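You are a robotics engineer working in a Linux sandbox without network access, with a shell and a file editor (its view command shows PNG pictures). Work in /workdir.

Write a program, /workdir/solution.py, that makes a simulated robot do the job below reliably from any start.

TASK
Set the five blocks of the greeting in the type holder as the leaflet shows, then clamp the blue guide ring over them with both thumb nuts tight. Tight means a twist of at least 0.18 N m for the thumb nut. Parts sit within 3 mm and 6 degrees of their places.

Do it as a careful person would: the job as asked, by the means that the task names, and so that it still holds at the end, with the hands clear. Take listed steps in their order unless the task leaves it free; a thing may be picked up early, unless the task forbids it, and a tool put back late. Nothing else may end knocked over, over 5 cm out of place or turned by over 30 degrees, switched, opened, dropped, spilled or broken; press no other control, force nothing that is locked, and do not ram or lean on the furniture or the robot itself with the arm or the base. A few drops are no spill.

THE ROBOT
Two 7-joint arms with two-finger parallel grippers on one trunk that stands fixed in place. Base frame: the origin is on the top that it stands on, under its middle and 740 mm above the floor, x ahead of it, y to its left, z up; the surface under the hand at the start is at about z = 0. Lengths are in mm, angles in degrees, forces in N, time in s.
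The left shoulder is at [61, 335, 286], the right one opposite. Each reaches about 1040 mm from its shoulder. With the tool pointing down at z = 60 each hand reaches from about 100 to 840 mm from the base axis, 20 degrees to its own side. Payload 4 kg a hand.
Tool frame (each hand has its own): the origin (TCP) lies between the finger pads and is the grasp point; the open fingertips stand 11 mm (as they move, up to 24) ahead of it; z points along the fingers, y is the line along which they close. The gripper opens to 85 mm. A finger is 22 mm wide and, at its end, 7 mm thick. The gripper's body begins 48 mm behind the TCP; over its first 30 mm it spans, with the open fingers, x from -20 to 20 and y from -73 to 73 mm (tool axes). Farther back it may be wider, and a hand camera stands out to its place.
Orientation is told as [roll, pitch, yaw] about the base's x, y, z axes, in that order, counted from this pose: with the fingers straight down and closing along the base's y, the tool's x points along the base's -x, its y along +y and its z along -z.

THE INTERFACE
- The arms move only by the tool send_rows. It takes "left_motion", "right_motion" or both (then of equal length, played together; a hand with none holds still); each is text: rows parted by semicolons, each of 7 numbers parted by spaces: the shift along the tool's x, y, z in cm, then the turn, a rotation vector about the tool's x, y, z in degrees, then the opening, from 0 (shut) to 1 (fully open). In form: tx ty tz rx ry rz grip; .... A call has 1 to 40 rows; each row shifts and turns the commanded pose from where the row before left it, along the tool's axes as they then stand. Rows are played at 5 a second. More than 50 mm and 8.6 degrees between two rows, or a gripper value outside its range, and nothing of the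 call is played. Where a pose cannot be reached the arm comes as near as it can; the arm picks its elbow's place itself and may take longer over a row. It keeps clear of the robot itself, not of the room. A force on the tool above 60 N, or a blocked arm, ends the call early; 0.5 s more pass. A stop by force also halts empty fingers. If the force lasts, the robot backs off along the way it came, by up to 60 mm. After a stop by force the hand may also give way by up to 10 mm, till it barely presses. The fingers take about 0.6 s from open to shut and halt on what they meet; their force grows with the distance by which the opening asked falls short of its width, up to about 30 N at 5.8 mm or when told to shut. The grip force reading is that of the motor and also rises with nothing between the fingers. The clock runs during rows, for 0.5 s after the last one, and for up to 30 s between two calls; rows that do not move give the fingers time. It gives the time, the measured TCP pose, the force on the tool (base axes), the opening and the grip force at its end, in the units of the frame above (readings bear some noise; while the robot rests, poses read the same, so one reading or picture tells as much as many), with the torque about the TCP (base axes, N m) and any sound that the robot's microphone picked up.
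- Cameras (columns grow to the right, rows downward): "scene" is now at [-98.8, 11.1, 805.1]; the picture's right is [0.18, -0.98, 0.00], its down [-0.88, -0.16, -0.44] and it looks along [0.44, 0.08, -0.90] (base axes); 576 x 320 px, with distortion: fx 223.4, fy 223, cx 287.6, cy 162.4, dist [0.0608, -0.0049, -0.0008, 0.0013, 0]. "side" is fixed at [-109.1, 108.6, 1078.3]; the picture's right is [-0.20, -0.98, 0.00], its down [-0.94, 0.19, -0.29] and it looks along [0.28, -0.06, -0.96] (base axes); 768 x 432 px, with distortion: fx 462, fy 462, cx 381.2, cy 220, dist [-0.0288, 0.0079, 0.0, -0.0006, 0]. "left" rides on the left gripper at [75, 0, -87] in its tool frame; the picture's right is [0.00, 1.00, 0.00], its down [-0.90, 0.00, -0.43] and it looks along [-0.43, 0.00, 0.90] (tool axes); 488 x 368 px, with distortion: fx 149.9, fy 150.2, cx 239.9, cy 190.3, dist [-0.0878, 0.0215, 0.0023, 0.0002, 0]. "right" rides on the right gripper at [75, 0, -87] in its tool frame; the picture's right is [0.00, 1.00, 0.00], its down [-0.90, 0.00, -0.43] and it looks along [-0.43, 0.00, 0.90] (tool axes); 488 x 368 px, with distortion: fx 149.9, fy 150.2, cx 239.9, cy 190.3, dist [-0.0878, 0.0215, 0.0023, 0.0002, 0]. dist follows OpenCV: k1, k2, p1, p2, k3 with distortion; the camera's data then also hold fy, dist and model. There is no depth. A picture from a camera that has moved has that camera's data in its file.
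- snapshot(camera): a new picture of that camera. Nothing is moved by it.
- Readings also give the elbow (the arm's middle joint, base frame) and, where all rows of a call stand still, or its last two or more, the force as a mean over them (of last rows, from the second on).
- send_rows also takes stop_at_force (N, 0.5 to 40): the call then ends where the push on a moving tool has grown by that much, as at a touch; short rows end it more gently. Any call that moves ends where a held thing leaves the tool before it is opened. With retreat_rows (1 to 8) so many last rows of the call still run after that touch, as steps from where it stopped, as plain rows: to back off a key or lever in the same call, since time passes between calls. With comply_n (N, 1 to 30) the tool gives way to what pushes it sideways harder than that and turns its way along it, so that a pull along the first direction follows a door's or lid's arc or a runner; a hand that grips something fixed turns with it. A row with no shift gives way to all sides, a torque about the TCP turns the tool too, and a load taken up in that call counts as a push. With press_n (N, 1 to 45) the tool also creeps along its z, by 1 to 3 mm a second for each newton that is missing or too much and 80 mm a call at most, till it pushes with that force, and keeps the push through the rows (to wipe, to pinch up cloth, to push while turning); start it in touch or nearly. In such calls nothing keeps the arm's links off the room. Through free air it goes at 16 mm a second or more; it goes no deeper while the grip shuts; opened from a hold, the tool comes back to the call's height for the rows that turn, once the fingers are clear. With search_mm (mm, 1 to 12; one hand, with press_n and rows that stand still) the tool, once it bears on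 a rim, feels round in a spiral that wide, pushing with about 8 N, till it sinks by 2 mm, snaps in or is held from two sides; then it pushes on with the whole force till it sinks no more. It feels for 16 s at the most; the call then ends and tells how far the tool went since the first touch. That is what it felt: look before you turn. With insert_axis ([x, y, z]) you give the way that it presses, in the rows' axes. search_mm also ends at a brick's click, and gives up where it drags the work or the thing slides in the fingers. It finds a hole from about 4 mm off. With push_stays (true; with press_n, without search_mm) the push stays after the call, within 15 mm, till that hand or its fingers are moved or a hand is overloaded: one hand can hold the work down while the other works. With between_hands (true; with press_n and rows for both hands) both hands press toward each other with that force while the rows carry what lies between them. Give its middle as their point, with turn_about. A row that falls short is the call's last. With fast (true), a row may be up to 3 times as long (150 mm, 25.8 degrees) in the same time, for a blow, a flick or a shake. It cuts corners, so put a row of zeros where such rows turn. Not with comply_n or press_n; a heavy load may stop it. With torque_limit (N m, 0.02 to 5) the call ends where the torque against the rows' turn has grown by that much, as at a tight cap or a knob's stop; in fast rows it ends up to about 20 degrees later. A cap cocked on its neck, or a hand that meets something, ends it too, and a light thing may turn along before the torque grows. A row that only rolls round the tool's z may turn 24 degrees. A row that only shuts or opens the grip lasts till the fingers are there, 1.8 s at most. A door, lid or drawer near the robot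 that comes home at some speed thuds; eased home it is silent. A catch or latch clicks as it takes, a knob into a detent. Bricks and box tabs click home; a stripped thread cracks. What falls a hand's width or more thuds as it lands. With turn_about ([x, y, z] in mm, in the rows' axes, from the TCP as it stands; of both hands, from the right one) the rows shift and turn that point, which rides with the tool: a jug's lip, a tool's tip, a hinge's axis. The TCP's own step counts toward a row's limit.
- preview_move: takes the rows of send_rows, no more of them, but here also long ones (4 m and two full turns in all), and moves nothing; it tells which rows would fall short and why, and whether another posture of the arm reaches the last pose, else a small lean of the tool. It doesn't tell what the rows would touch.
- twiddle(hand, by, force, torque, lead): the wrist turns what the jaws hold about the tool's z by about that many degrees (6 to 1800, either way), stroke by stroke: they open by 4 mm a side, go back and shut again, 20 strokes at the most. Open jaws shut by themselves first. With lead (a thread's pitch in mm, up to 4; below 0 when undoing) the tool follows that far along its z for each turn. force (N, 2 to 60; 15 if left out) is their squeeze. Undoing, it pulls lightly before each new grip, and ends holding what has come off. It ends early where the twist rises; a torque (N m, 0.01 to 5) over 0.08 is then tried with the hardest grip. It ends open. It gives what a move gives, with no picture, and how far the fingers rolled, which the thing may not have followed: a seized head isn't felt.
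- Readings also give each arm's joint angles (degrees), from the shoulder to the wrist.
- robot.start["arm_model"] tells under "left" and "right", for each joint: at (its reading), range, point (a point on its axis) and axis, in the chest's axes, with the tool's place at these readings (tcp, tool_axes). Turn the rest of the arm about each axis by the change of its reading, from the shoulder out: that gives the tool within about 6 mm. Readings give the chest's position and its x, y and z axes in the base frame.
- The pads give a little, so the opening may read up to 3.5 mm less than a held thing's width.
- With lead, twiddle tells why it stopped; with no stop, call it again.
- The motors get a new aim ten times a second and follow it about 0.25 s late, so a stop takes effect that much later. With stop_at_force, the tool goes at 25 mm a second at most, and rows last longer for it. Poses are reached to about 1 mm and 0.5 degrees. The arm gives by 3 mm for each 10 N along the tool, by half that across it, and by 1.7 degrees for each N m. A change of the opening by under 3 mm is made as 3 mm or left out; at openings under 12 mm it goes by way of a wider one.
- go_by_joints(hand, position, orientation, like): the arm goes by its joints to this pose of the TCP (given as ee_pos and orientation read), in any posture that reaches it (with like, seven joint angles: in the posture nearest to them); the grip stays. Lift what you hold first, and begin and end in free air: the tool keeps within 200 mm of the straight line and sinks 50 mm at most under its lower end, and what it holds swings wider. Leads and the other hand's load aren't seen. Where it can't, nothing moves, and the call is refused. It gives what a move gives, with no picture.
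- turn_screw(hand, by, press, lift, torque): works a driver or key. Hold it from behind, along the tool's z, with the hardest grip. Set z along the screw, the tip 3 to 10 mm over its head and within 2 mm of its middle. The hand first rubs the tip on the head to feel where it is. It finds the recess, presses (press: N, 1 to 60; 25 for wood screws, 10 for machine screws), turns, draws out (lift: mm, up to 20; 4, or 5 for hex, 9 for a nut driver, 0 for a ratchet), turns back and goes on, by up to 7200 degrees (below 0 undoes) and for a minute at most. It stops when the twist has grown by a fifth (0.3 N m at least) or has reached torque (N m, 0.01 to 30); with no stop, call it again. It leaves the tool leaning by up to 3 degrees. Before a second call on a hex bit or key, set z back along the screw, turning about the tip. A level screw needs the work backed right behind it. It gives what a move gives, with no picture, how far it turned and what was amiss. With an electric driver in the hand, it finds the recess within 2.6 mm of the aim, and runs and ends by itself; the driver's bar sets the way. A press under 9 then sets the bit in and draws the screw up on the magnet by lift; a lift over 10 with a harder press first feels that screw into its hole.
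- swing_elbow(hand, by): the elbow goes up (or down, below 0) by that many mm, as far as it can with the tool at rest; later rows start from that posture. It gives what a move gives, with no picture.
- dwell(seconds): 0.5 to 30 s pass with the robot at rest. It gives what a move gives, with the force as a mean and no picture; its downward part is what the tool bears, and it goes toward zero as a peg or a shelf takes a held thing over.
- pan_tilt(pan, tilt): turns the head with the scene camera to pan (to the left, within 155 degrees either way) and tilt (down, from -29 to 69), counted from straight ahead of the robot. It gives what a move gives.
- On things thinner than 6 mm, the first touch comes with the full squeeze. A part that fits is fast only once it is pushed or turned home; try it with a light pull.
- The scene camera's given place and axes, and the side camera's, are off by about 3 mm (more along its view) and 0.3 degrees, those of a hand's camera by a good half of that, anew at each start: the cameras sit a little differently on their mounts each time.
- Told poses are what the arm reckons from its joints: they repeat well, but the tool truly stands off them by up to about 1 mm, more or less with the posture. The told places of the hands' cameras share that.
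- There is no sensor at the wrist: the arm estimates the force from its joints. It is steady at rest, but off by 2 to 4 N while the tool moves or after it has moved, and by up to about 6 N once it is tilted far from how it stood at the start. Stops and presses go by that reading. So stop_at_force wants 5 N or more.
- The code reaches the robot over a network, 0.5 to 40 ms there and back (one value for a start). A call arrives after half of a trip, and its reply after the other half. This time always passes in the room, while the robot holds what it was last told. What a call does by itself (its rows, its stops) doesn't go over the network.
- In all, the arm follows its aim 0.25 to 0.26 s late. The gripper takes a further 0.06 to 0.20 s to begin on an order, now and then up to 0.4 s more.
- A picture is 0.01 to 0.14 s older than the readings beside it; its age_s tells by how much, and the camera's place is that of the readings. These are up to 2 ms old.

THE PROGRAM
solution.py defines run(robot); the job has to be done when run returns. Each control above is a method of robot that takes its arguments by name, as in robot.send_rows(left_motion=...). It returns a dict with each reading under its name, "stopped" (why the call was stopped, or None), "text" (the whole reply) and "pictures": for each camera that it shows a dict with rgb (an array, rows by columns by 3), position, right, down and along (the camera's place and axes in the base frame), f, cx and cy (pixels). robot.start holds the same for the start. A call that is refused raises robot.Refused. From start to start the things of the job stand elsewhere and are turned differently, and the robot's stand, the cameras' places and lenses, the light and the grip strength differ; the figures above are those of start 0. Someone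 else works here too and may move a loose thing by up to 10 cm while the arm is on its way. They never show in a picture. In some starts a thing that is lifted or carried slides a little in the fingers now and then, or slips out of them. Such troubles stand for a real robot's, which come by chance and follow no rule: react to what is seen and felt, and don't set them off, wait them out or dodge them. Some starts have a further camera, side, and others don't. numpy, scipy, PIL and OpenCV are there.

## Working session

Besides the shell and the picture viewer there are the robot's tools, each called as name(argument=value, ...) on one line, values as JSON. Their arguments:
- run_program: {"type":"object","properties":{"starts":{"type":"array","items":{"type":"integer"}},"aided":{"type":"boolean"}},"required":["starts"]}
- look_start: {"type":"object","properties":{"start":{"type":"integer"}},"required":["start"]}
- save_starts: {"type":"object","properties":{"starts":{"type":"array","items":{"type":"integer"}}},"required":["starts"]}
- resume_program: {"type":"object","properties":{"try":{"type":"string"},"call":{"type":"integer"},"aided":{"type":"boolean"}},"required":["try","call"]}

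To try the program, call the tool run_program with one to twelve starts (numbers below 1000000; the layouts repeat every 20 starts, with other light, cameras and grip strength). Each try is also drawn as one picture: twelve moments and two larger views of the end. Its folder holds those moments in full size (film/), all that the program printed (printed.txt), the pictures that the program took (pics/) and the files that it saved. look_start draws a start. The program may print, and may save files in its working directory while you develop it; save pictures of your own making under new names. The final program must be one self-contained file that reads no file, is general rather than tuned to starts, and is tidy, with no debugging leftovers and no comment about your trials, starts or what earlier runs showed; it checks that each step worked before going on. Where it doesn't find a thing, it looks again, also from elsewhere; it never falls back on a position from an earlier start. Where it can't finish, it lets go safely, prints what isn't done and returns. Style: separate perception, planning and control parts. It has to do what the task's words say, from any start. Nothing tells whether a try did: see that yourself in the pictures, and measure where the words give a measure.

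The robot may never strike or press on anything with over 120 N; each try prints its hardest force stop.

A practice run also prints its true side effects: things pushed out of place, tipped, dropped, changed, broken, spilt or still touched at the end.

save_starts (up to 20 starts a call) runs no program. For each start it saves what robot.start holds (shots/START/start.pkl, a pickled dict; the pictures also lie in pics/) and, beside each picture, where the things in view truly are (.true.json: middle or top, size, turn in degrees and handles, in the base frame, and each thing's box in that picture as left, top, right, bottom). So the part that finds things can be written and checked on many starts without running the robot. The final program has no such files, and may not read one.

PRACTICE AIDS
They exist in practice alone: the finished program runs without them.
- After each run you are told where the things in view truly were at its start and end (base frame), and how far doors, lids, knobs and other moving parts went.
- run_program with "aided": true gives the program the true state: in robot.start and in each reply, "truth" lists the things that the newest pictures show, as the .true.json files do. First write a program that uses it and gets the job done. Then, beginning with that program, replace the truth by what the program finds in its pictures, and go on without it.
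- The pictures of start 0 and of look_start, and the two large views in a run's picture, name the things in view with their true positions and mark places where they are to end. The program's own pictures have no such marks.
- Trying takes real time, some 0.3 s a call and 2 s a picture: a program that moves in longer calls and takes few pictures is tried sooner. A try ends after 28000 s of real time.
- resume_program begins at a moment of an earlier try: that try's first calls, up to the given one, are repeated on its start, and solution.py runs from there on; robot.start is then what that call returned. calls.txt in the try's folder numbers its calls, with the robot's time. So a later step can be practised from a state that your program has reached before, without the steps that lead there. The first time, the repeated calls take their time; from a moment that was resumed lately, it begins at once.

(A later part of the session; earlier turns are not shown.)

View /workdir/dev/v.png

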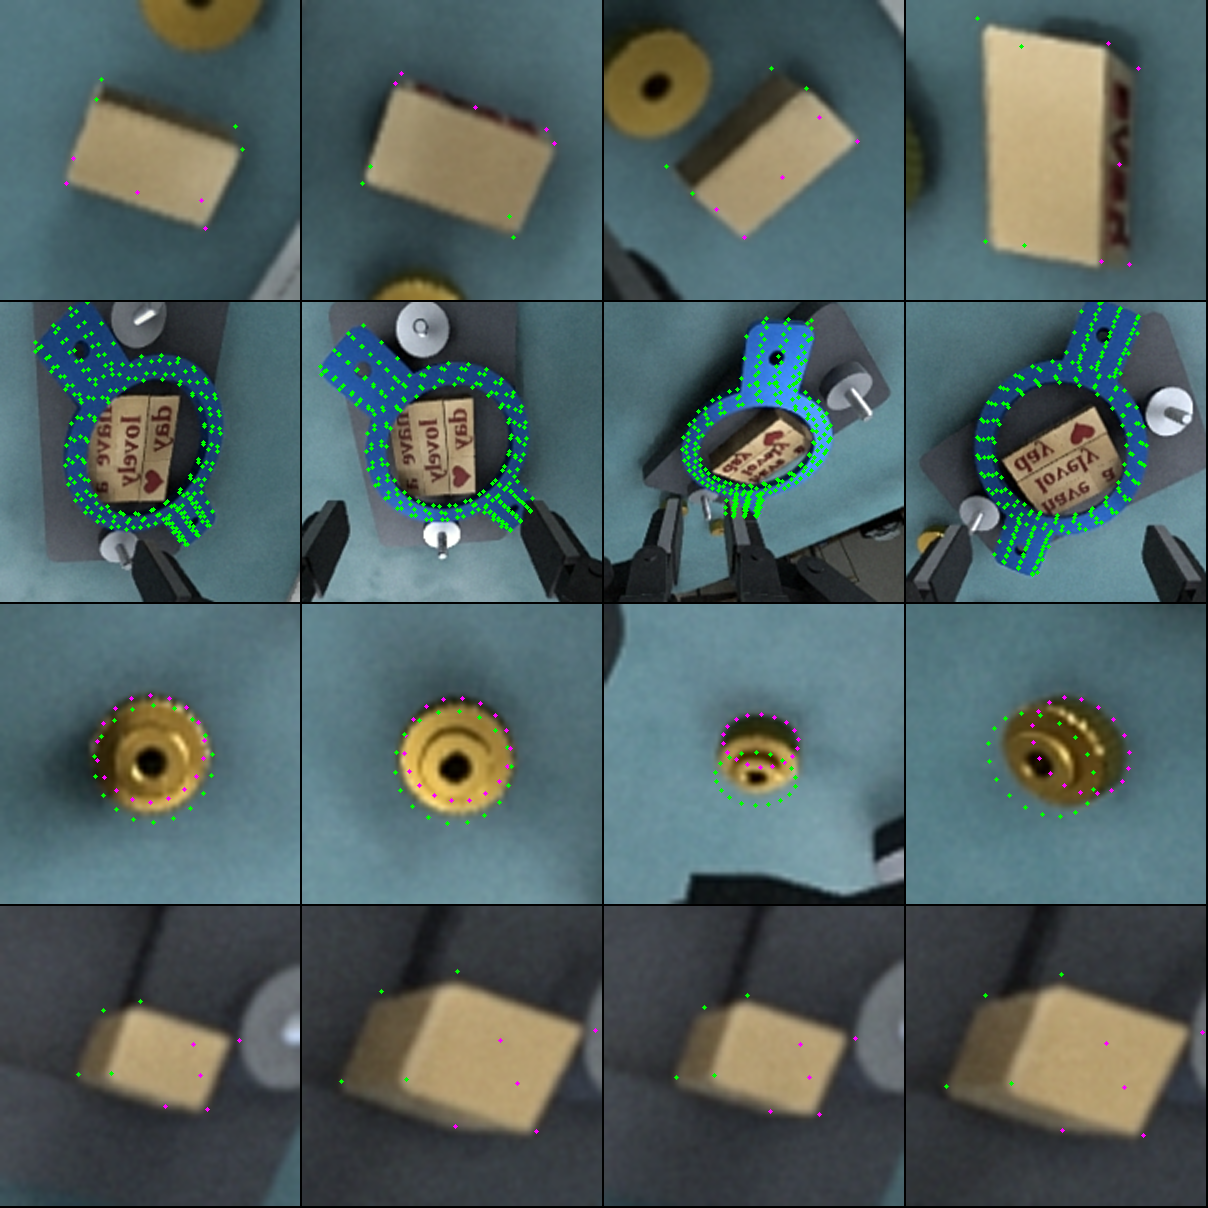

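```bash
cd /workdir && ls && ls src backup dev && wc -l src/* && cat build.sh
```

```text
__pycache__
backup
build.sh
dev
pics
runs
shots
solution.py
src
start0
backup:
src_2043
src_262017
src_262211

dev:
_resume.py
dbg.py
exp3.py
exp4.py
exp5.py
exp6.py
exp7.py
exp8.py
exp9.py
expc.py
faces.pkl
geo.py
geo2.py
glyphs.txt
lib0.py
mkglyph.py
mkresume.py
pairs.pkl
pairs.py
ph.py
pv.py
pz.py
rp.py
scenes0.png
scenes1.png
sol.py
sum.sh
t1.py
t10.py
t11.py
t12.py
t13.py
t14.py
t15.py
t16.py
t17.py
t18.py
t2.py
t3.py
t4.py
t5.py
t6.py
t7.py
t8.py
t9.py
tab.py
truth.py
v.png
v1.png
v2.png
v3.png
v4.png
vis.py

src:
a_base.py
b_view.py
c_block.py
d_scene.py
d_stray.py
e_world.py
f_plan.py
g_grasp.py
m_arm.py
n_cell.py
o_skills.py
z_job.py
   205 src/a_base.py
   345 src/b_view.py
   300 src/c_block.py
   151 src/d_scene.py
   193 src/d_stray.py
   245 src/e_world.py
   197 src/f_plan.py
   222 src/g_grasp.py
   176 src/m_arm.py
   141 src/n_cell.py
   278 src/o_skills.py
   155 src/z_job.py
  2608 total
#!/bin/bash
# usage: build.sh            the final file
#        build.sh dev [exp]  with logging, and an experiment's run() at the end
if [ "$1" = dev ]; then shift; cat src/[a-z]_*.py dev/dbg.py "$@" > solution.py; else cat src/[a-z]_*.py | grep -v '#dbg$' > solution.py; fi
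cat src/[a-z]_*.py dev/dbg.py > dev/sol.py
python3 -m py_compile solution.py
```

```bash
cd /workdir && cat src/a_base.py src/b_view.py
```

```text
"""Set a greeting in a type holder, lay the guide ring over it and screw down both thumb nuts.

The file has four parts: what is known of the things and the robot, perception, planning and
control. Lengths are in mm, angles in degrees, forces in N; places are in the base frame.
"""
import copy
import itertools
import re
from dataclasses import dataclass
from functools import cached_property, lru_cache, partial

import cv2
import numpy as np
from scipy import ndimage
from scipy.spatial import ConvexHull, cKDTree
from scipy.spatial.transform import Rotation
from scipy.special import ndtr

# ======================================================================================
# The things and the robot
# ======================================================================================

PLATE = (156.0, 92.0)           # the holder's plate; its long side is the holder's x
PLATE_TOP = 15.0
POCKET, POCKET_FLOOR = (54.9, 42.9), 6.0
POCKET_PLAY = 0.45              # between the set type and each wall of the pocket
STUD_X, STUD_TOP = 60.0, 44.0
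COLLAR_RADIUS, COLLAR_TOP = 12.0, 25.0

BLOCK_WIDTH, BLOCK_HEIGHT = 14.0, 23.0
BLOCK_LENGTH = {"a": 18.0, "have": 36.0, "heart": 23.0, "day": 31.0, "lovely": 54.0}
SLOTS = {"a": (-18.0, 14.0), "have": (9.0, 14.0), "heart": (-15.5, -14.0), "day": (11.5, -14.0), "lovely": (0.0, 0.0)}    # in the leaflet's order

RING_OUTER, RING_INNER, RING_THICK = 45.0, 35.0, 6.0
TAB_END, TAB_WIDTH, HOLE_RADIUS = 74.0, 28.0, 3.2
REST_TOP = 12.0
REST_BARS = [(np.array([x, 0.0, 6.0]), np.array(half)) for x, half in ((26, (4.0, 50.0, 6.0)), (-26, (4.0, 50.0, 6.0)), (0, (26.0, 7.0, 6.0)))]

NUT_RADIUS, NUT_HEIGHT, NUT_HEAD, NUT_NECK, NUT_BORE = 12.9, 15.0, 8.5, 7.0, 3.25
THREAD_PITCH = 1.0

SMALL = (*BLOCK_LENGTH, "nut")
PARTS = (*SLOTS, "ring", "nut", "nut")

ARM_AXIS = {"left": np.array([60.0, 330.0]), "right": np.array([60.0, -330.0])}
SHOULDER_Z, WRIST_TO_TCP = 286.0, 309.5
FULL_OPENING = 85.0
CAMERA_AT = np.array([75.0, 0.0, -87.0])
TOOL_DOWN = np.diag([-1.0, 1.0, -1.0])
UP = np.array([0.0, 0.0, 1.0])
CORNER_SIGNS = np.array(list(itertools.product((-1.0, 1.0), repeat=3)))


def wrap(angle, period=360.0):
    return (angle + period / 2) % period - period / 2


def heading(angle):
    return np.array([np.cos(np.radians(angle)), np.sin(np.radians(angle)), 0.0])


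def bearing(vector):
    return float(np.degrees(np.arctan2(vector[1], vector[0])))


def turn(vector):
    """Rotation matrix of a rotation vector."""
    return cv2.Rodrigues(np.radians(np.asarray(vector, float)))[0]


def turn_vector(matrix):
    return Rotation.from_matrix(matrix).as_rotvec(degrees=True)


def apart(a, b):
    """Distance of two points as seen from above."""
    return float(np.hypot(a[0] - b[0], a[1] - b[1]))


def spaced(half, step):
    """The middles of equal pieces, each about a step long, from -half to half."""
    count = max(1, round(2 * half / step))
    return (np.arange(count) + 0.5) * 2 * half / count - half


class Pose:
    """A rigid placement: origin p, and axes as the columns of R."""

    def __init__(self, p=(0.0, 0.0, 0.0), R=None):
        self.p = np.array(p, float)
        self.R = np.eye(3) if R is None else np.array(R, float)

    @staticmethod
    def level(p, yaw):
        return Pose(p, turn(UP * yaw))

    @staticmethod
    def tool(p, yaw, lean=(0.0, 0.0, 0.0)):
        """A tool that points down, then leans by a level rotation vector."""
        return Pose(p, turn(lean) @ turn(UP * yaw) @ TOOL_DOWN)

    def __matmul__(self, other):
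        return Pose(self.p + self.R @ other.p, self.R @ other.R)

    def __call__(self, points):
        return np.asarray(points, float) @ self.R.T + self.p

    def inverse(self):
        return Pose(-self.R.T @ self.p, self.R.T)

    def shifted(self, by):
        return Pose(self.p + by, self.R)

    def nudged(self, step):
        """Shifted by step[:3] and turned about the own origin by step[3:], in the parent's axes."""
        return Pose(self.p + step[:3], turn(step[3:]) @ self.R)

    def step_to(self, other):
        return np.r_[other.p - self.p, turn_vector(other.R @ self.R.T)]

    @property
    def yaw(self):
        return bearing(self.R[:, 0])

    @property
    def tilt(self):
        return float(np.degrees(np.arccos(np.clip(self.R[2, 2], -1, 1))))

    def yaw_and_lean(self):
        """The arguments that Pose.tool makes this orientation from."""
        axis = np.cross(-UP, self.R[:, 2])
        size = np.linalg.norm(axis)
        lean = axis / max(size, 1e-9) * np.degrees(np.arctan2(size, -self.R[2, 2]))
        return bearing((turn(-lean) @ self.R @ TOOL_DOWN)[:, 0]), lean


def half_size(kind):
    """Half the extent of a block or nut. Their origins are in their middles; a block's x is its length, its z the printed face."""
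    if kind == "nut":
        return np.array([NUT_RADIUS, NUT_RADIUS, NUT_HEIGHT / 2])
    return np.array([BLOCK_LENGTH[kind], BLOCK_WIDTH, BLOCK_HEIGHT]) / 2


def corners(kind):
    """Points whose hull is the outline of a block or nut."""
    if kind == "nut":
        return np.array([heading(a) + UP * s for a in range(0, 360, 20) for s in (1, -1)]) * half_size(kind)
    return CORNER_SIGNS * half_size(kind)


def hulls(kind):
    """Point sets whose hulls cover a block, a nut or the ring. The ring's origin is in its upper face."""
    if kind != "ring":
        return [corners(kind)]
    disc = [RING_OUTER * heading(a) - UP * z for a in range(0, 360, 20) for z in (0, RING_THICK)]
    return [np.array(disc), (CORNER_SIGNS - UP) * [TAB_END, TAB_WIDTH / 2, RING_THICK / 2]]


class Solid:
    """A box, or with rounding an upright cylinder; a hollow in it; and the margin that is kept from it."""

    def __init__(self, pose, half, rounding=0.0, margin=0.0, hollow=None):
        self.pose, self.half, self.rounding, self.margin, self.hollow = pose, np.array(half, float), rounding, margin, hollow

    @staticmethod
    def rod(a, b, radius, margin=2.5):
        a, b = np.array(a, float), np.array(b, float)
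        along = Rotation.align_vectors([b - a], [UP])[0].as_matrix()
        return Solid(Pose((a + b) / 2, along), (0, 0, np.linalg.norm(b - a) / 2), radius, margin)

    def distance(self, points):
        x, y, z = np.moveaxis(np.abs((points - self.pose.p) @ self.pose.R) - self.half, -1, 0)
        flat = np.hypot(np.maximum(x, 0), np.maximum(y, 0)) + np.minimum(np.maximum(x, y), 0) - self.rounding
        distance = np.hypot(np.maximum(flat, 0), np.maximum(z, 0)) + np.minimum(np.maximum(flat, z), 0)
        if self.hollow:
            distance = np.maximum(distance, -self.hollow.distance(points))
        return distance - self.margin


def thing_solids(thing, margin=0.0):
    pose = thing.pose
    if thing.kind in BLOCK_LENGTH:
        return [Solid(pose, half_size(thing.kind), 0.0, margin)]
    if thing.kind == "nut":
        return [Solid(pose, (0, 0, NUT_HEIGHT / 2), NUT_RADIUS, margin)]
    if thing.kind == "ring":
        middle = pose @ Pose(-UP * RING_THICK / 2)
        bore = Solid(middle, (0, 0, 100), RING_INNER)
        return [Solid(middle, (0, 0, RING_THICK / 2), RING_OUTER, margin, bore),
                Solid(middle, (TAB_END, TAB_WIDTH / 2, RING_THICK / 2), 0.0, margin, bore)]
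    if thing.kind == "rest":
        return [Solid(pose @ Pose(centre), half, 0.0, margin) for centre, half in REST_BARS]
    if thing.kind == "holder":
        pocket = Solid(pose @ Pose(UP * (POCKET_FLOOR + 100)), (POCKET[0] / 2, POCKET[1] / 2, 100))
        plate = Solid(pose @ Pose(UP * PLATE_TOP / 2), (PLATE[0] / 2, PLATE[1] / 2, PLATE_TOP / 2), 0.0, 0.4 * margin, pocket)
        return [plate] + [Solid(pose @ Pose((x, 0, top / 2)), (0, 0, top / 2), radius, margin)
                          for x in (STUD_X, -STUD_X) for radius, top in ((COLLAR_RADIUS, COLLAR_TOP), (3.0, STUD_TOP))]
    return [Solid(Pose((*pose.p[:2], 12.0)), (0, 0, 12.0), 0.8 * thing.radius, margin)]


def finger_reach(opening):
    """How far the fingertips stand ahead of the TCP."""
    return -32.6 + np.sqrt(57.0 ** 2 - (opening / 2 - 5.8) ** 2)


# ======================================================================================
# Perception: pictures, and fitting the edges of a known shape to them
# ======================================================================================

TABLE_COLOUR = np.array([72.0, 100.0, 107.0], np.float32)


def balanced(rgb):
    """The picture with its colours scaled so that the table has its usual colour."""
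    smooth = cv2.GaussianBlur(rgb, (0, 0), 2.0)[::3, ::3].reshape(-1, 3)
    red, green, blue = smooth.T
    table = smooth[(green - red > 0.085 * (green + red + 20)) & (blue < 1.35 * green) & (blue > 0.8 * green)]
    return rgb * (TABLE_COLOUR / np.median(table, 0)) if len(table) > 200 else rgb


class View:
    """A picture with its camera. For a hand's camera it also holds the tool's pose."""

    def __init__(self, picture, tool=None, opening=None):
        self.rgb = balanced(np.asarray(picture["rgb"], np.float32))
        self.told = Pose(picture["position"], np.array([picture[k] for k in ("right", "down", "along")]).T)
        self.camera = self.told
        self.focal = np.array([picture["f"], picture.get("fy", picture["f"])], float)
        self.middle = np.array([picture["cx"], picture["cy"]], float)
        self.dist = np.array(picture.get("dist", np.zeros(5)), float)
        self.tool, self.opening = tool, opening
        self.blind = np.zeros(self.rgb.shape[:2], np.uint8)

    @cached_property
    def masks(self):
        red, green, blue = np.moveaxis(cv2.GaussianBlur(self.rgb, (0, 0), 0.8), -1, 0)
        greenish = green - red > 0.065 * (green + red + 20)
        deep_blue = (blue > 1.28 * green + 3) & (blue > 1.5 * red + 8)
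        warm = red - blue > 0.05 * (red + blue + 20)
        grey = ~greenish & ~deep_blue & ~warm
        masks = {"table": greenish & (blue < 1.26 * green) & (blue > red), "blue": deep_blue, "warm": warm,
                 "brass": (red - blue > 0.36 * (red + blue + 20)) & (green > 0.62 * red),
                 "paper": grey & (green > 105), "dark": grey & (green < 115),
                 "print": ndimage.binary_dilation(warm | deep_blue, iterations=2)}
        return {name: mask.astype(np.float32) for name, mask in masks.items()}

    def mask_at(self, name, points):
        """How much of a colour the picture shows at these points; none outside the picture."""
        pixels = self.project(points)
        shown = ndimage.map_coordinates(self.masks[name], [pixels[..., 1], pixels[..., 0]], order=1)
        return shown * self.within(pixels, 0)

    def remount(self, mount):
        """Apply a correction of the camera's place on the hand (shift and turn in the tool's axes)."""
        self.camera = self.told.nudged(np.r_[self.tool.R @ mount[:3], self.tool.R @ mount[3:]])
        return self

    def project(self, points):
        q = (np.asarray(points, float) - self.camera.p) @ self.camera.R
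        depth = np.maximum(q[..., 2], 1e-3)
        x, y = q[..., 0] / depth, q[..., 1] / depth
        k1, k2, p1, p2, k3 = self.dist
        r = np.minimum(x * x + y * y, 6.0)
        gain = 1 + r * (k1 + r * (k2 + r * k3))
        bent = [x * gain + 2 * p1 * x * y + p2 * (r + 2 * x * x), y * gain + p1 * (r + 2 * y * y) + 2 * p2 * x * y]
        return np.stack(bent, -1) * self.focal + self.middle

    def rays(self, pixels):
        pixels = np.asarray(pixels, float)
        flat = ((pixels - self.middle) / self.focal).reshape(-1, 1, 2)
        xy = cv2.undistortPointsIter(flat, np.eye(3), self.dist, None, None, (cv2.TERM_CRITERIA_COUNT, 20, 0))
        xy = xy.reshape(pixels.shape)
        return np.concatenate([xy, np.ones_like(xy[..., :1])], -1) @ self.camera.R.T

    def on_level(self, pixels, z):
        rays = self.rays(pixels)
        return self.camera.p + rays * ((z - self.camera.p[2]) / np.minimum(rays[..., 2:], -1e-6))

    def sample(self, pixels):
        pixels = np.asarray(pixels, np.float32)
        return cv2.remap(self.rgb, pixels[..., 0], pixels[..., 1], cv2.INTER_CUBIC, borderMode=cv2.BORDER_REPLICATE)

    def within(self, pixels, border=2):
        size = np.array(self.rgb.shape[1::-1]) - 1
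        return np.all((pixels >= border) & (pixels <= size - border), -1)

    def shadow(self, hulls):
        """The pixels that the convex hulls of some point sets cover."""
        mask = np.zeros_like(self.blind)
        for points in hulls:
            if np.all((points - self.camera.p) @ self.camera.R[:, 2] > 10):
                cv2.fillConvexPoly(mask, cv2.convexHull(np.round(self.project(points)).astype(np.int32)), 1)
        return mask

    def hide(self, hulls):
        """Mark what a held thing keeps the camera from seeing."""
        self.blind = cv2.dilate(self.shadow(hulls), np.ones((7, 7), np.uint8))

    def blinded(self, blind):
        """The same picture with other pixels ruled out."""
        view = copy.copy(self)
        view.blind = np.broadcast_to(blind, self.blind.shape).astype(np.uint8)
        return view

    def sees(self, points, margin=2.0):
        """Which points lie in the picture and are not hidden by the camera's own gripper or its load."""
        points = np.asarray(points, float)
        pixels = self.project(points)
        seen = self.within(pixels) & (ndimage.map_coordinates(self.blind, [pixels[..., 1], pixels[..., 0]], order=0) == 0)
        if self.tool is not None:
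            seen &= ~self.behind_gripper(points, margin)
        return seen

    def behind_gripper(self, points, margin):
        to_tool = self.tool.inverse()
        eye, local = to_tool(self.camera.p), to_tool(points)
        hidden = np.zeros(local.shape[:-1], bool)
        for low, high in gripper_boxes(self.opening):
            hidden |= crosses_box(eye, local, low - margin, high + margin)
        return hidden


def gripper_boxes(opening):
    """Boxes in the tool's frame that hold the fingers, their links and the gripper's body."""
    half, tip = opening / 2, finger_reach(opening)
    boxes = [([-38, -45, -150], [38, 45, -72]), ([-20, -40, -72], [20, 40, -46])]
    for low, high in (([-11, half, tip - 38], [11, half + 7.5, tip]),
                      ([-14, half + 1, tip - 52], [14, half + 30, tip - 36]),
                      ([-20, min(half, 12), -80], [20, max(half + 31, 52), tip - 48])):
        boxes += [(low, high), ([low[0], -high[1], low[2]], [high[0], -low[1], high[2]])]
    return [(np.array(low, float), np.array(high, float)) for low, high in boxes]


def crosses_box(eye, points, low, high):
    """Whether the lines from the eye to the points pass through an axis-parallel box."""
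    way = points - eye
    way = np.where(np.abs(way) < 1e-9, 1e-9, way)
    a, b = (low - eye) / way, (high - eye) / way
    enter, leave = np.minimum(a, b).max(-1), np.maximum(a, b).min(-1)
    return (enter < leave) & (enter < 1) & (leave > 0)


@dataclass
class Edges:
    """Points on a shape's level edges with their outward normals, and the mix of red, green and
    blue that is higher inside the edge than outside."""
    points: np.ndarray
    normals: np.ndarray
    mix: np.ndarray

    @staticmethod
    def line(a, b, normal, mix, spacing=3.0):
        count = max(2, int(np.linalg.norm(np.subtract(b, a)) / spacing) + 1)
        return Edges(np.linspace(a, b, count), np.tile(np.array(normal, float), (count, 1)), np.tile(mix, (count, 1)))

    @staticmethod
    def circle(centre, radius, mix, spacing=2.5):
        """A negative radius makes a hole."""
        count = max(12, int(2 * np.pi * abs(radius) / spacing))
        out = np.array([heading(a) for a in np.arange(count) * 360.0 / count])
        return Edges(centre + abs(radius) * out, np.sign(radius) * out, np.tile(mix, (count, 1)))

    @staticmethod
    def rectangle(length, width, z, mix, corner, spacing=3.0):
        a, b = length / 2, width / 2
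        sides = []
        for s in (1, -1):
            sides.append(Edges.line((corner - a, s * b, z), (a - corner, s * b, z), (0, s, 0), mix, spacing))
            sides.append(Edges.line((s * a, corner - b, z), (s * a, b - corner, z), (s, 0, 0), mix, spacing))
        return Edges.join(sides)

    @staticmethod
    def join(parts):
        return Edges(*(np.vstack([getattr(e, k) for e in parts]) for k in ("points", "normals", "mix")))

    def only(self, keep):
        return Edges(self.points[keep], self.normals[keep], self.mix[keep])

    def facing(self, eye):
        """Tangent of the angle at which the eye looks onto the wall under each edge point."""
        sight = eye - self.points
        return (sight * self.normals).sum(1) / np.maximum(sight[:, 2], 1.0)


@dataclass
class EdgeHits:
    """Where the points of a shape's edges were found in a view."""
    view: View
    points: np.ndarray
    pixels: np.ndarray
    normals: np.ndarray
    weights: np.ndarray
    sought: int

    def misses(self, pose):
        return ((self.view.project(pose(self.points)) - self.pixels) * self.normals).sum(1)


def find_edges(view, shape, pose, reach):
    """Search up to `reach` pixels across each visible edge point for the strongest fitting step."""
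    edges = shape(pose.inverse()(view.camera.p))
    edges = edges.only(view.sees(pose(edges.points)))
    if len(edges.points) == 0:
        return EdgeHits(view, edges.points, np.zeros((0, 2)), np.zeros((0, 2)), np.zeros(0), 0)
    at = view.project(pose(edges.points))
    along = view.project(pose(edges.points + 0.1 * np.cross(UP, edges.normals))) - at
    along /= np.linalg.norm(along, axis=1, keepdims=True) + 1e-12
    across = along[:, ::-1] * [1, -1]
    outward = view.project(pose(edges.points + 0.1 * edges.normals)) - at
    across *= np.sign((across * outward).sum(1, keepdims=True))
    step, pad = 0.25, 8
    offsets = np.arange(-round(reach / step) - pad, round(reach / step) + pad + 1) * step
    line = at[:, None] + across[:, None] * offsets[:, None]
    colour = np.mean([view.sample(line + k * along[:, None]) for k in (-1, 0, 1)], 0)
    profile = np.einsum("nkc,nc->nk", colour, edges.mix)
    fall = -ndimage.gaussian_filter1d(profile, 0.55 / step, axis=1, order=1)[:, pad:-pad] / step
    offsets = offsets[pad:-pad]
    peak = np.argmax(fall * (1 - 0.4 * (offsets / reach) ** 2), 1)
    rows = np.arange(len(peak))
    for _ in range(3):
        peak = np.clip(peak, 1, len(offsets) - 2)
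        before, here, after = (fall[rows, peak + k] for k in (-1, 0, 1))
        peak = peak + (after > here) - (before > here)
    peak = np.clip(peak, 1, len(offsets) - 2)
    before, here, after = (fall[rows, peak + k] for k in (-1, 0, 1))
    good = (here >= before) & (here >= after) & (here > 2.5)
    offset = offsets[peak] + step * 0.5 * (after - before) / np.maximum(2 * here - before - after, 1e-6)
    pixels = at + across * offset[:, None]
    return EdgeHits(view, edges.points[good], pixels[good], across[good], np.minimum(here[good] / 8, 1), len(at))


def solve(residuals, size, steps=4):
    """Robust Gauss-Newton from zero. `residuals` gives (data, prior) in units of their scatter."""
    x = np.zeros(size)
    for _ in range(steps):
        data, prior = residuals(x)
        now = np.r_[data, prior]
        slopes = np.array([np.r_[residuals(x + 0.01 * e)] - now for e in np.eye(size)]).T / 0.01
        weight = np.r_[1 / np.sqrt(1 + (data / 1.5) ** 2), np.ones(len(prior))]
        x = x - np.linalg.lstsq(slopes * weight[:, None], now * weight, rcond=None)[0]
    return x


ON_TABLE = np.array([30.0, 30.0, 0.3, 0.05, 0.05, 30.0])     # how freely a fit may shift and turn a thing
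EDGE_SCATTER = 0.3                                            # pixels


@dataclass
class Fit:
    pose: Pose
    share: float        # of the visible edge points, those that lie where the pose puts them
    count: int
    spread: float       # of those points across their main direction, in mm

    @property
    def is_sure(self):
        return self.share > 0.6 and self.count > 50 and self.spread > 20


def fit_edges(views, shape, pose, freedom=ON_TABLE, reaches=(6, 3, 1.5, 1.5)):
    start = pose
    for reach in reaches:
        hits = [find_edges(view, shape, pose, reach) for view in views]
        scatter = max(EDGE_SCATTER, reach / 5)

        def residuals(x):
            moved = pose.nudged(x)
            return np.concatenate([h.misses(moved) * h.weights for h in hits]) / scatter, start.step_to(moved) / freedom

        pose = pose.nudged(solve(residuals, 6))
    close = np.vstack([h.points[np.abs(h.misses(pose)) < 0.7] for h in hits])
    spread = np.sqrt(max(np.linalg.eigvalsh(np.cov(close[:, :2].T))[0], 0.0)) if len(close) > 3 else 0.0
    return Fit(pose, len(close) / max(1, sum(h.sought for h in hits)), len(close), spread)


def fit_mount(views, shape, pose):
    """Find how the camera really sits on the hand, from views of one thing with the hand turned differently."""
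    mount, start = np.zeros(6), pose
    mount_freedom = np.array([2.0, 2.0, 2.0, 0.15, 0.15, 0.05])
    for reach in (6, 3, 1.5, 1.5):
        hits = [find_edges(view.remount(mount), shape, pose, reach) for view in views]
        scatter = max(EDGE_SCATTER, reach / 5)

        def residuals(x):
            moved = pose.nudged(x[:6])
            for view in views:
                view.remount(mount + x[6:])
            return (np.concatenate([h.misses(moved) * h.weights for h in hits]) / scatter,
                    np.r_[start.step_to(moved) / ON_TABLE, (mount + x[6:]) / mount_freedom])

        x = solve(residuals, 12)
        pose, mount = pose.nudged(x[:6]), mount + x[6:]
    for view in views:
        view.remount(mount)
    return mount, fit_edges(views, shape, pose, reaches=(1.5,))


NOT_TEAL = np.array([1.0, -0.8, -0.2])
BRIGHT = np.array([0.34, 0.33, 0.33])
BLUE = np.array([-0.3, -0.7, 1.0])
PAPER = np.array([1.0, -0.4, 0.0])
PLATE_POINTS = np.array([(x, y, PLATE_TOP) for x in (-65, -35, 0, 35, 65) for y in (-33, 33)], float)
RING_POINTS = np.array([(RING_OUTER + RING_INNER) / 2 * heading(a) for a in range(0, 360, 30)])
TAB_POINTS = np.array([(s * x, y, 0) for s in (1, -1) for x in (50, 56, 62, 68) for y in (-11, -7, 7, 11)], float)


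def holder_shape(eye, ringed=False):
    """The plate's outline as it stands against the table, and the collars unless the ring hides them."""
    top, foot = (Edges.rectangle(*PLATE, z, NOT_TEAL, 9.0) for z in (PLATE_TOP, 0.0))
    rim = Edges.join([top.only(top.facing(eye) < 0.02), foot.only(foot.facing(eye) > (0.1 if ringed else np.inf))])

    def sight_at(z):
        return rim.points + (eye - rim.points) * ((z - rim.points[:, 2]) / (eye[2] - rim.points[:, 2]))[:, None]

    hidden = np.zeros(len(rim.points), bool)
    for z in (COLLAR_TOP, COLLAR_TOP + RING_THICK, STUD_TOP) if ringed else (COLLAR_TOP,):
        x, y, _ = np.abs(sight_at(z)).T
        hidden |= np.hypot(x - STUD_X, y) < COLLAR_RADIUS + 3.5
        if ringed and z < STUD_TOP:
            hidden |= (np.hypot(x, y) < RING_OUTER + 3) | ((x < TAB_END + 3) & (y < TAB_WIDTH / 2 + 3))
    collars = [Edges.circle(np.array([x, 0.0, COLLAR_TOP]), COLLAR_RADIUS, BRIGHT, 2.0) for x in (STUD_X, -STUD_X)]
    return Edges.join([rim.only(~hidden)] + ([] if ringed else collars))


def ring_shape(eye):
    """The ring's origin is in its upper face."""
    outer = Edges.circle(np.zeros(3), RING_OUTER, BLUE)
    parts = [outer.only(np.abs(outer.points[:, 1]) > TAB_WIDTH / 2 + 3), Edges.circle(np.zeros(3), -RING_INNER, BLUE)]
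    for s in (1, -1):
        parts.append(Edges.line((s * TAB_END, -8, 0), (s * TAB_END, 8, 0), (s, 0, 0), BLUE, 2.0))
        for y in (TAB_WIDTH / 2, -TAB_WIDTH / 2):
            parts.append(Edges.line((s * 47, y, 0), (s * 68, y, 0), (0, np.sign(y), 0), BLUE, 2.0))
    edges = Edges.join(parts)
    holes = [Edges.circle(np.array([s * STUD_X, 0.0, 0.0]), -HOLE_RADIUS, BLUE, 1.3) for s in (1, -1)]
    return Edges.join([edges.only(edges.facing(eye) < 0.02)] + holes)


def fit_ring(views, guess, freedom):
    """The ring's pose, or None. Its circles fit however it is turned, so the turn is taken from the tabs."""
    def tabs_shown(pose):
        return np.concatenate([view.mask_at("blue", pose(TAB_POINTS))[view.sees(pose(TAB_POINTS))] for view in views])

    pose = fit_edges(views, ring_shape, guess, freedom, (10, 6, 3)).pose
    turned = [pose @ Pose.level((0, 0, 0), yaw) for yaw in sorted(range(-90, 90, 3), key=abs)]
    fit = fit_edges(views, ring_shape, max(turned, key=lambda p: np.sum(tabs_shown(p) - 0.5)), freedom)
    tabs = tabs_shown(fit.pose)
    note("ring fit", ps(fit.pose), round(fit.share, 2), fit.count, round(fit.spread), len(tabs), tabs.sum().round(1))  #dbg
    return fit.pose if fit.is_sure and fit.share > 0.72 and len(tabs) > 7 and tabs.mean() > 0.8 else None
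```

```bash
cd /workdir && cut -c1-260 src/c_block.py
```

```text
# ======================================================================================
# Perception: blocks and nuts, by drawing the part and comparing the drawing with the picture
# ======================================================================================

GLYPH_STEP = 0.5
GLYPH_SHADES = " .+#"
GLYPHS = {
    "a": """
|              |
|    .......   |
|  .+##++++#+  |
| .+###+...#+. |
| .###+.   ..  |
| .####.       |
| .####++..    |
| .####++##+.  |
| .####..+###+ |
| .###+  .####.|
| .####   +###.|
| +####. .+###.|
|.+####+++###+ |
|.+++++.+++++. |
""",
    "have": """
|                                                     .... |
|                                                    +###+ |
|                                                   .####. |
|                                                   .####  |
|                                                   .####  |
|                                                   .####  |
|    ....      ...         .      ......       ......####  |
|  .+###++.  .+##.  ..++++++.  +####+###.    .+###+++####  |
| +###++###. .+##.   .+####+  +####. .+#+.  .+###++++####  |
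|.###+  +###. .+#.   .+###+   +###.   .++.  .###+.  .####  |
|+###.  ####+  +#+. .+####.  .####.        .+###+.  .+###  |
|+###+.+####+  .+#+..+###+   .####+....   ..+###+....####  |
|.+##++######.  .++++####.   .#####++++++...+###+...+####  |
|......+#####.   ++++###+    .+###+++####+..+###+...+####. |
|       ####+.   .######.    .+###...+####..+###+...+####  |
|      .####+    .+####+      ####. .+####...###+.  .###+  |
|      +###+      .####.     .####+..+####. .####. .+####  |
|.+++++###+       .###+      .####+++####+..+####+..+####+ |
|.++++++++         .#+       .+++++++++++.  ++++++...+++#+.|
|   .               .                ...        ..         |
|                                                          |
|                                                          |
|                                                          |
|                                                          |
""",
    "heart": """
|    ..+++.       ..++...    |
|   .+#####++.   .+######+   |
|  .#########+  +#########+  |
|  ###########+++##########. |
| +########################+ |
| +#########################.|
| +#########################.|
| +#########################.|
| .########################+ |
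|  +#######################. |
|   +#####################+  |
|   .####################+   |
|     +#################+    |
|      +###############+     |
|       +############+.      |
|        .##########+        |
|         .+#######+         |
|           +#####.          |
|            +###.           |
|             +#+            |
|             .+.            |
|                            |
""",
    "day": """
|                                              |
|                               ......         |
|                              .+###++.        |
|                              .+####.         |
|                               +###+          |
|                               +###+          |
|                               +###+          |
| ....   ......     ........    +####+....     |
|.++++. .++##++.  .+#######+.  .+####+++##+.   |
|.+##+. .+####++..+####+.+##+. .+###+..+####.  |
| .+++.  +####+..+####+   .+.   +###+   .####. |
|  +++. .+###+.  +####.         +###+    +###+ |
|  .+#+..####+   .####++...    .+###+    +###+ |
|  .+##+####+.   .#####+##++.  .+###+.   +###+ |
|   .+######+    .####+.+####. .+###+.   +###+ |
|   .+#####+.    +####.  +###+..+###+.  .+###+ |
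|    .+####+.    .####.  +####..+###+.  .+###. |
|    .+####.     +####+..+####..+####.  +###+. |
|     .+##+.    .+#####+#####++++####+++###+.  |
|      +##+     .++++++++##++..++###++###++.   |
|      .+#.                     ..........     |
|      .+#+                                    |
|       .++. ...                               |
|        +++++++                               |
|        .++###+                               |
|         ..+..                                |
""",
    "lovely": """
|                                                                        |
|                 ....                                              ...  |
|                +###+.                                            ++#++.|
|               .+###+.                                           .+####.|
|                +###.                                             +###+ |
|                +###.                                             +###+ |
|               .+###.                                             +###+ |
| ...   ......  .+###.       ..      ...     .         ......      +###+ |
|.+#+. .++####+..+###.   .+#+##++   .+#+.   .+####+. .+######+..  .+###+ |
|.##+.  .#####+..+###.  .+###++##+. .+#+.   .#####+..+###++####+. .+###+ |
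| .#+   .####+. .+###.  +###. .###+  .#+.   .####+  +###+..+###+. .+###+ |
|  ++.  +####.. .+###. .####. .####.  +#+   +####. .+###+..+####. .+###+.|
|  ++. .+###+.. .+###. .####+.+####+  .#+  .####+  .####+..+####+..+###+ |
|  .++..####... .+###. .+####+#####.  .++. +###+.  .####+..+####+..+###+ |
|   ++++###+... .+###.  ...++.+####.   .+++####.   .####+..+####+..+###+ |
|   .+#####.    .+###.         ####.    +#####+     +###+  .####+..+###+ |
|    +####+.    .+###.        .####.    .#####.     +###+  .####.  +###+ |
|    .####.     .+###+        +###+      +###+      .###+..+###+   +###+.|
|     +##+.    .+#####. ...+++###+       .###.       +###++###+.  .#####.|
|     .#+.     .+####+....+++##+.         +#+         .++++++.    .+++++.|
|     .++.      ..        ....                                           |
|      ++.   ..                                                          |
|      .++.  ++                                                          |
|       .++.+#+.                                                         |
|        +####+.                                                         |
|         ++++.                                                          |
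""",
}

PIXEL_BLUR = 0.75
FACES = [(axis, sign) for axis in range(3) for sign in (1, -1)]


def glyph(name, blur):
    """Ink cover of a block's face and a little more, blurred by so many mm."""
    rows = GLYPHS[name].strip("\n").split("\n")
    ink = np.array([[GLYPH_SHADES.index(c) for c in row.strip("|")] for row in rows], np.float32) / 3
    face = np.array([BLOCK_WIDTH, BLOCK_LENGTH[name]]) / GLYPH_STEP
    margins = [(int(m), int(m)) for m in (face - ink.shape) / 2 + 2]
    return ndimage.gaussian_filter(np.pad(ink, margins), blur / GLYPH_STEP)


def shade_steps(place, count):
    """Weights that blend so many shades along a place that runs from -1 to 1."""
    return np.maximum(1 - np.abs((np.clip(place, -1, 1) + 1) / 2 * (count - 1) - np.arange(count)[:, None]), 0)


class Patch:
    """The pixels round a part, in two colour channels in which the ground behind it is blank.
    On a mixed ground, what lies just outside the part's outline is taken to go on behind it."""

    def __init__(self, view, kind, pose, mixed=False, border=4):
        self.view, self.kind = view, kind
        outline = view.project(pose(corners(kind)))
        size = np.array(view.rgb.shape[1::-1]) - 1
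        low = np.clip(np.floor(outline.min(0)) - border, 0, size).astype(int)
        high = np.clip(np.ceil(outline.max(0)) + border, 0, size).astype(int)
        pixels = np.mgrid[low[0]:high[0] + 1, low[1]:high[1] + 1].reshape(2, -1).T
        sides = ConvexHull(outline).equations
        outside = (pixels @ sides[:, :2].T + sides[:, 2]).max(1)
        pixels, outside = pixels[outside < border], outside[outside < border]
        self.usable = (outside < 0).sum() > 40 and (outside > 2.2).sum() > 10
        if not self.usable:
            return
        self.rays = view.rays(pixels)
        self.flat = (self.rays @ view.camera.R)[:, :2] * view.focal[0]
        colour = view.rgb[pixels[:, 1], pixels[:, 0]]
        ground = np.flatnonzero(outside > 2.2)
        blank = np.median(colour[ground], 0) + 1.0
        self.values = colour @ np.linalg.qr(np.c_[blank, [1.0, 0.0, 0.0], [0.0, 1.0, 0.0]])[0][:, 1:]
        self.behind = self.values[ground[cKDTree(pixels[ground]).query(pixels)[1]]] * mixed
        self.strength = np.sqrt((self.values[outside < 0] ** 2).mean())
        self.pixel_size = (pose.p - view.camera.p) @ view.camera.R[:, 2] / view.focal[0]
        if kind in BLOCK_LENGTH:
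            self.ink = glyph(kind, 0.6 * PIXEL_BLUR * self.pixel_size)

    def flatten(self, points):
        q = (points - self.view.camera.p) @ self.view.camera.R
        return q[:, :2] / q[:, 2:] * self.view.focal[0]

    def cover(self, outline):
        """How much of each pixel a convex outline covers."""
        q = self.flatten(outline)
        sides = np.roll(q, -1, 0) - q
        inward = sides[:, ::-1] * [-1, 1] / (np.linalg.norm(sides, axis=1, keepdims=True) + 1e-9)
        inward *= np.sign(inward[0] @ (q.mean(0) - q[0]))
        inside = (self.flat @ inward.T - (q * inward).sum(1)) / PIXEL_BLUR
        if len(q) > 4:
            return ndtr(inside.min(1))
        inside = ndtr(inside)
        return np.maximum(inside[:, 0] + inside[:, 2] - 1, 0) * np.maximum(inside[:, 1] + inside[:, 3] - 1, 0)

    def draw_block(self, pose):
        """Layers whose colours are left open: a few shades on each face, and the marks on top of them."""
        half = half_size(self.kind)
        eye, rays = pose.inverse()(self.view.camera.p), self.rays @ pose.R
        faces, marks = [], []
        for axis, sign in FACES:
            if sign * eye[axis] <= half[axis]:
                continue
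            face = np.insert(np.array([(-1.0, -1.0), (1.0, -1.0), (1.0, 1.0), (-1.0, 1.0)]), axis, sign, 1)
            cover = self.cover(pose(face * half))
            towards = np.minimum(sign * rays[:, axis], -1e-3) * sign
            spot = eye + rays * ((sign * half[axis] - eye[axis]) / towards)[:, None]
            along, printed = (2 if axis == 0 else 0), (axis, sign) == (2, 1)
            faces += list(cover * shade_steps(spot[:, along] / half[along], 3 if printed else 2))
            if printed:
                middle = (np.array(self.ink.shape) - 1) / 2
                at = [middle[0] - spot[:, 1] / GLYPH_STEP, middle[1] + spot[:, 0] / GLYPH_STEP]
                marks.append(cover * ndimage.map_coordinates(self.ink, at, order=1))
        return faces, marks

    def draw_nut(self, pose):
        eye = pose.inverse()(self.view.camera.p)
        up, down = UP * NUT_HEIGHT / 2, UP * (NUT_HEIGHT / 2 - NUT_HEAD)
        rim = np.array([heading(bearing(eye) + a) for a in np.arange(-90, 270, 10)])
        reach = np.degrees(np.arccos(min(NUT_RADIUS / max(np.hypot(*eye[:2]), 1e-6), 1.0)))
        near = np.array([heading(bearing(eye) + a) for a in np.linspace(-1, 1, 15) * max(reach, 1.0)])
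        far = np.array([heading(bearing(eye) + 180 + a) for a in np.linspace(-1, 1, 23) * (180 - max(reach, 2.0))])
        top = self.cover(pose(NUT_RADIUS * rim + up))
        whole = self.cover(pose(np.vstack([NUT_RADIUS * near + down, NUT_RADIUS * far + up]))) if reach > 3 else top
        middle, *ends = self.flatten(pose(np.array([up, up + NUT_RADIUS * rim[0], up + NUT_RADIUS * rim[9]])))
        across, along = np.linalg.lstsq(np.transpose(ends - middle), (self.flat - middle).T, rcond=None)[0]
        faces = [*(top * shade_steps(along, 2)), *(np.maximum(whole - top, 0) * shade_steps(across, 4))]
        return faces, [top * np.clip(across, -1, 1), self.cover(pose(NUT_BORE * rim[::2] + up))]

    def residuals(self, pose):
        faces, marks = self.draw_nut(pose) if self.kind == "nut" else self.draw_block(pose)
        layers = np.array(faces + marks).T
        values = self.values - self.behind * (1 - np.sum(faces, 0))[:, None]
        colours = np.linalg.solve(layers.T @ layers + 1e-2 * np.eye(layers.shape[1]), layers.T @ values)
        return values - layers @ colours

    def misfit(self, pose):
        """What the drawing leaves unexplained, as a share of what is there."""
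        return float(np.sqrt((self.residuals(pose) ** 2).mean()) / max(self.strength, 1.0))


def fit_standing(view, kind, pose, mixed=(False, True)):
    """Refine the pose of an upright block or nut. Gives the pose and the misfit."""
    start, freedom = pose, np.array([30.0, 30.0, 0.02, 0.01, 0.01, 0.01 if kind == "nut" else 30.0])
    for ground in mixed:
        patch = Patch(view, kind, pose, ground)
        if not patch.usable:
            return pose, 1.0
        scatter = 0.12 * patch.strength + 2.0
        pose = pose.nudged(solve(lambda x: (patch.residuals(pose.nudged(x)).ravel() / scatter,
                                            start.step_to(pose.nudged(x)) / freedom), 6))
    return pose, patch.misfit(pose)


def inkiness(colour):
    """About zero for bare wood in any light, and higher where it is printed."""
    red, green, blue = np.moveaxis(colour, -1, 0)
    return np.maximum((red - green - 0.36 * (red - blue)) / (red + green + 20), -0.05)


def find_mark(view, kind, pose, reach):
    """Look for a block's print or a nut's bore in the plane of its upper face. Gives the likeness and the shift in that plane."""
    face = pose @ Pose(UP * half_size(kind)[2])
    blur = 0.8 * np.linalg.norm(face.p - view.camera.p) / view.focal[0]
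    if kind == "nut":
        mark = ndtr((NUT_BORE - GLYPH_STEP * np.hypot(*np.mgrid[-12:13, -12:13])) / blur)
    else:
        mark = glyph(kind, blur)[4:-4, 4:-4]
    ys, xs = (spaced(GLYPH_STEP * size / 2 + reach, GLYPH_STEP) for size in mark.shape)
    colour = view.sample(view.project(face(np.stack([*np.meshgrid(xs, -ys), np.zeros((len(ys), len(xs)))], -1))))
    shown = -np.log(colour[..., :2].sum(-1) + 30) if kind == "nut" else inkiness(colour)
    likeness = cv2.matchTemplate(shown.astype(np.float32), mark.astype(np.float32), cv2.TM_CCOEFF_NORMED)
    likeness = cv2.resize(likeness, None, fx=5, fy=5, interpolation=cv2.INTER_CUBIC)
    row, column = np.unravel_index(likeness.argmax(), likeness.shape) - (np.array(likeness.shape) - 1) / 2
    return float(likeness.max()), np.array([column, -row, 0.0]) * GLYPH_STEP / 5


def glyph_guesses(view, centre, radius):
    """(likeness, name, pose) of upright blocks near a point of the plane of their faces, the best first."""
    line = np.arange(-int(radius + 24), int(radius + 24) + 1.0)
    square = np.stack([*np.meshgrid(line, -line), np.zeros((len(line), len(line)))], -1)
    pixels = view.project(centre + square)
    red, green, _ = np.moveaxis(view.sample(pixels), -1, 0)
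    redness = np.maximum((red - green) / (red + green + 20), 0.05).astype(np.float32)
    redness += np.random.default_rng(0).normal(0, 0.01, redness.shape).astype(np.float32)
    blur = 0.8 * np.linalg.norm(centre - view.camera.p) / view.focal[0]
    inks = {name: cv2.resize(glyph(name, blur), None, fx=GLYPH_STEP, fy=GLYPH_STEP, interpolation=cv2.INTER_AREA) for name in GLYPHS}
    best, middle = {}, (len(line) - 1) / 2
    for yaw in np.arange(0.0, 180.0, 7.5):
        turned = cv2.warpAffine(redness, cv2.getRotationMatrix2D((middle, middle), -yaw, 1.0), redness.shape, borderMode=cv2.BORDER_REFLECT)
        for name, ink in inks.items():
            for flip in (0, 2):
                likeness = cv2.matchTemplate(turned, np.rot90(ink, flip).copy(), cv2.TM_CCOEFF_NORMED)
                rows, columns = np.indices(likeness.shape) + (np.array(ink.shape)[:, None, None] - 1) / 2 - middle
                at = np.unravel_index(np.argmax(likeness - (np.hypot(rows, columns) > radius)), likeness.shape)
                if likeness[at] > best.get(name, (0.0,))[0]:
                    place = centre + turn(UP * yaw) @ [columns[at], -rows[at], -BLOCK_HEIGHT / 2]
                    best[name] = (float(likeness[at]), name, Pose.level(place, yaw + 90 * flip))
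    return sorted(best.values(), key=lambda guess: -guess[0])
```

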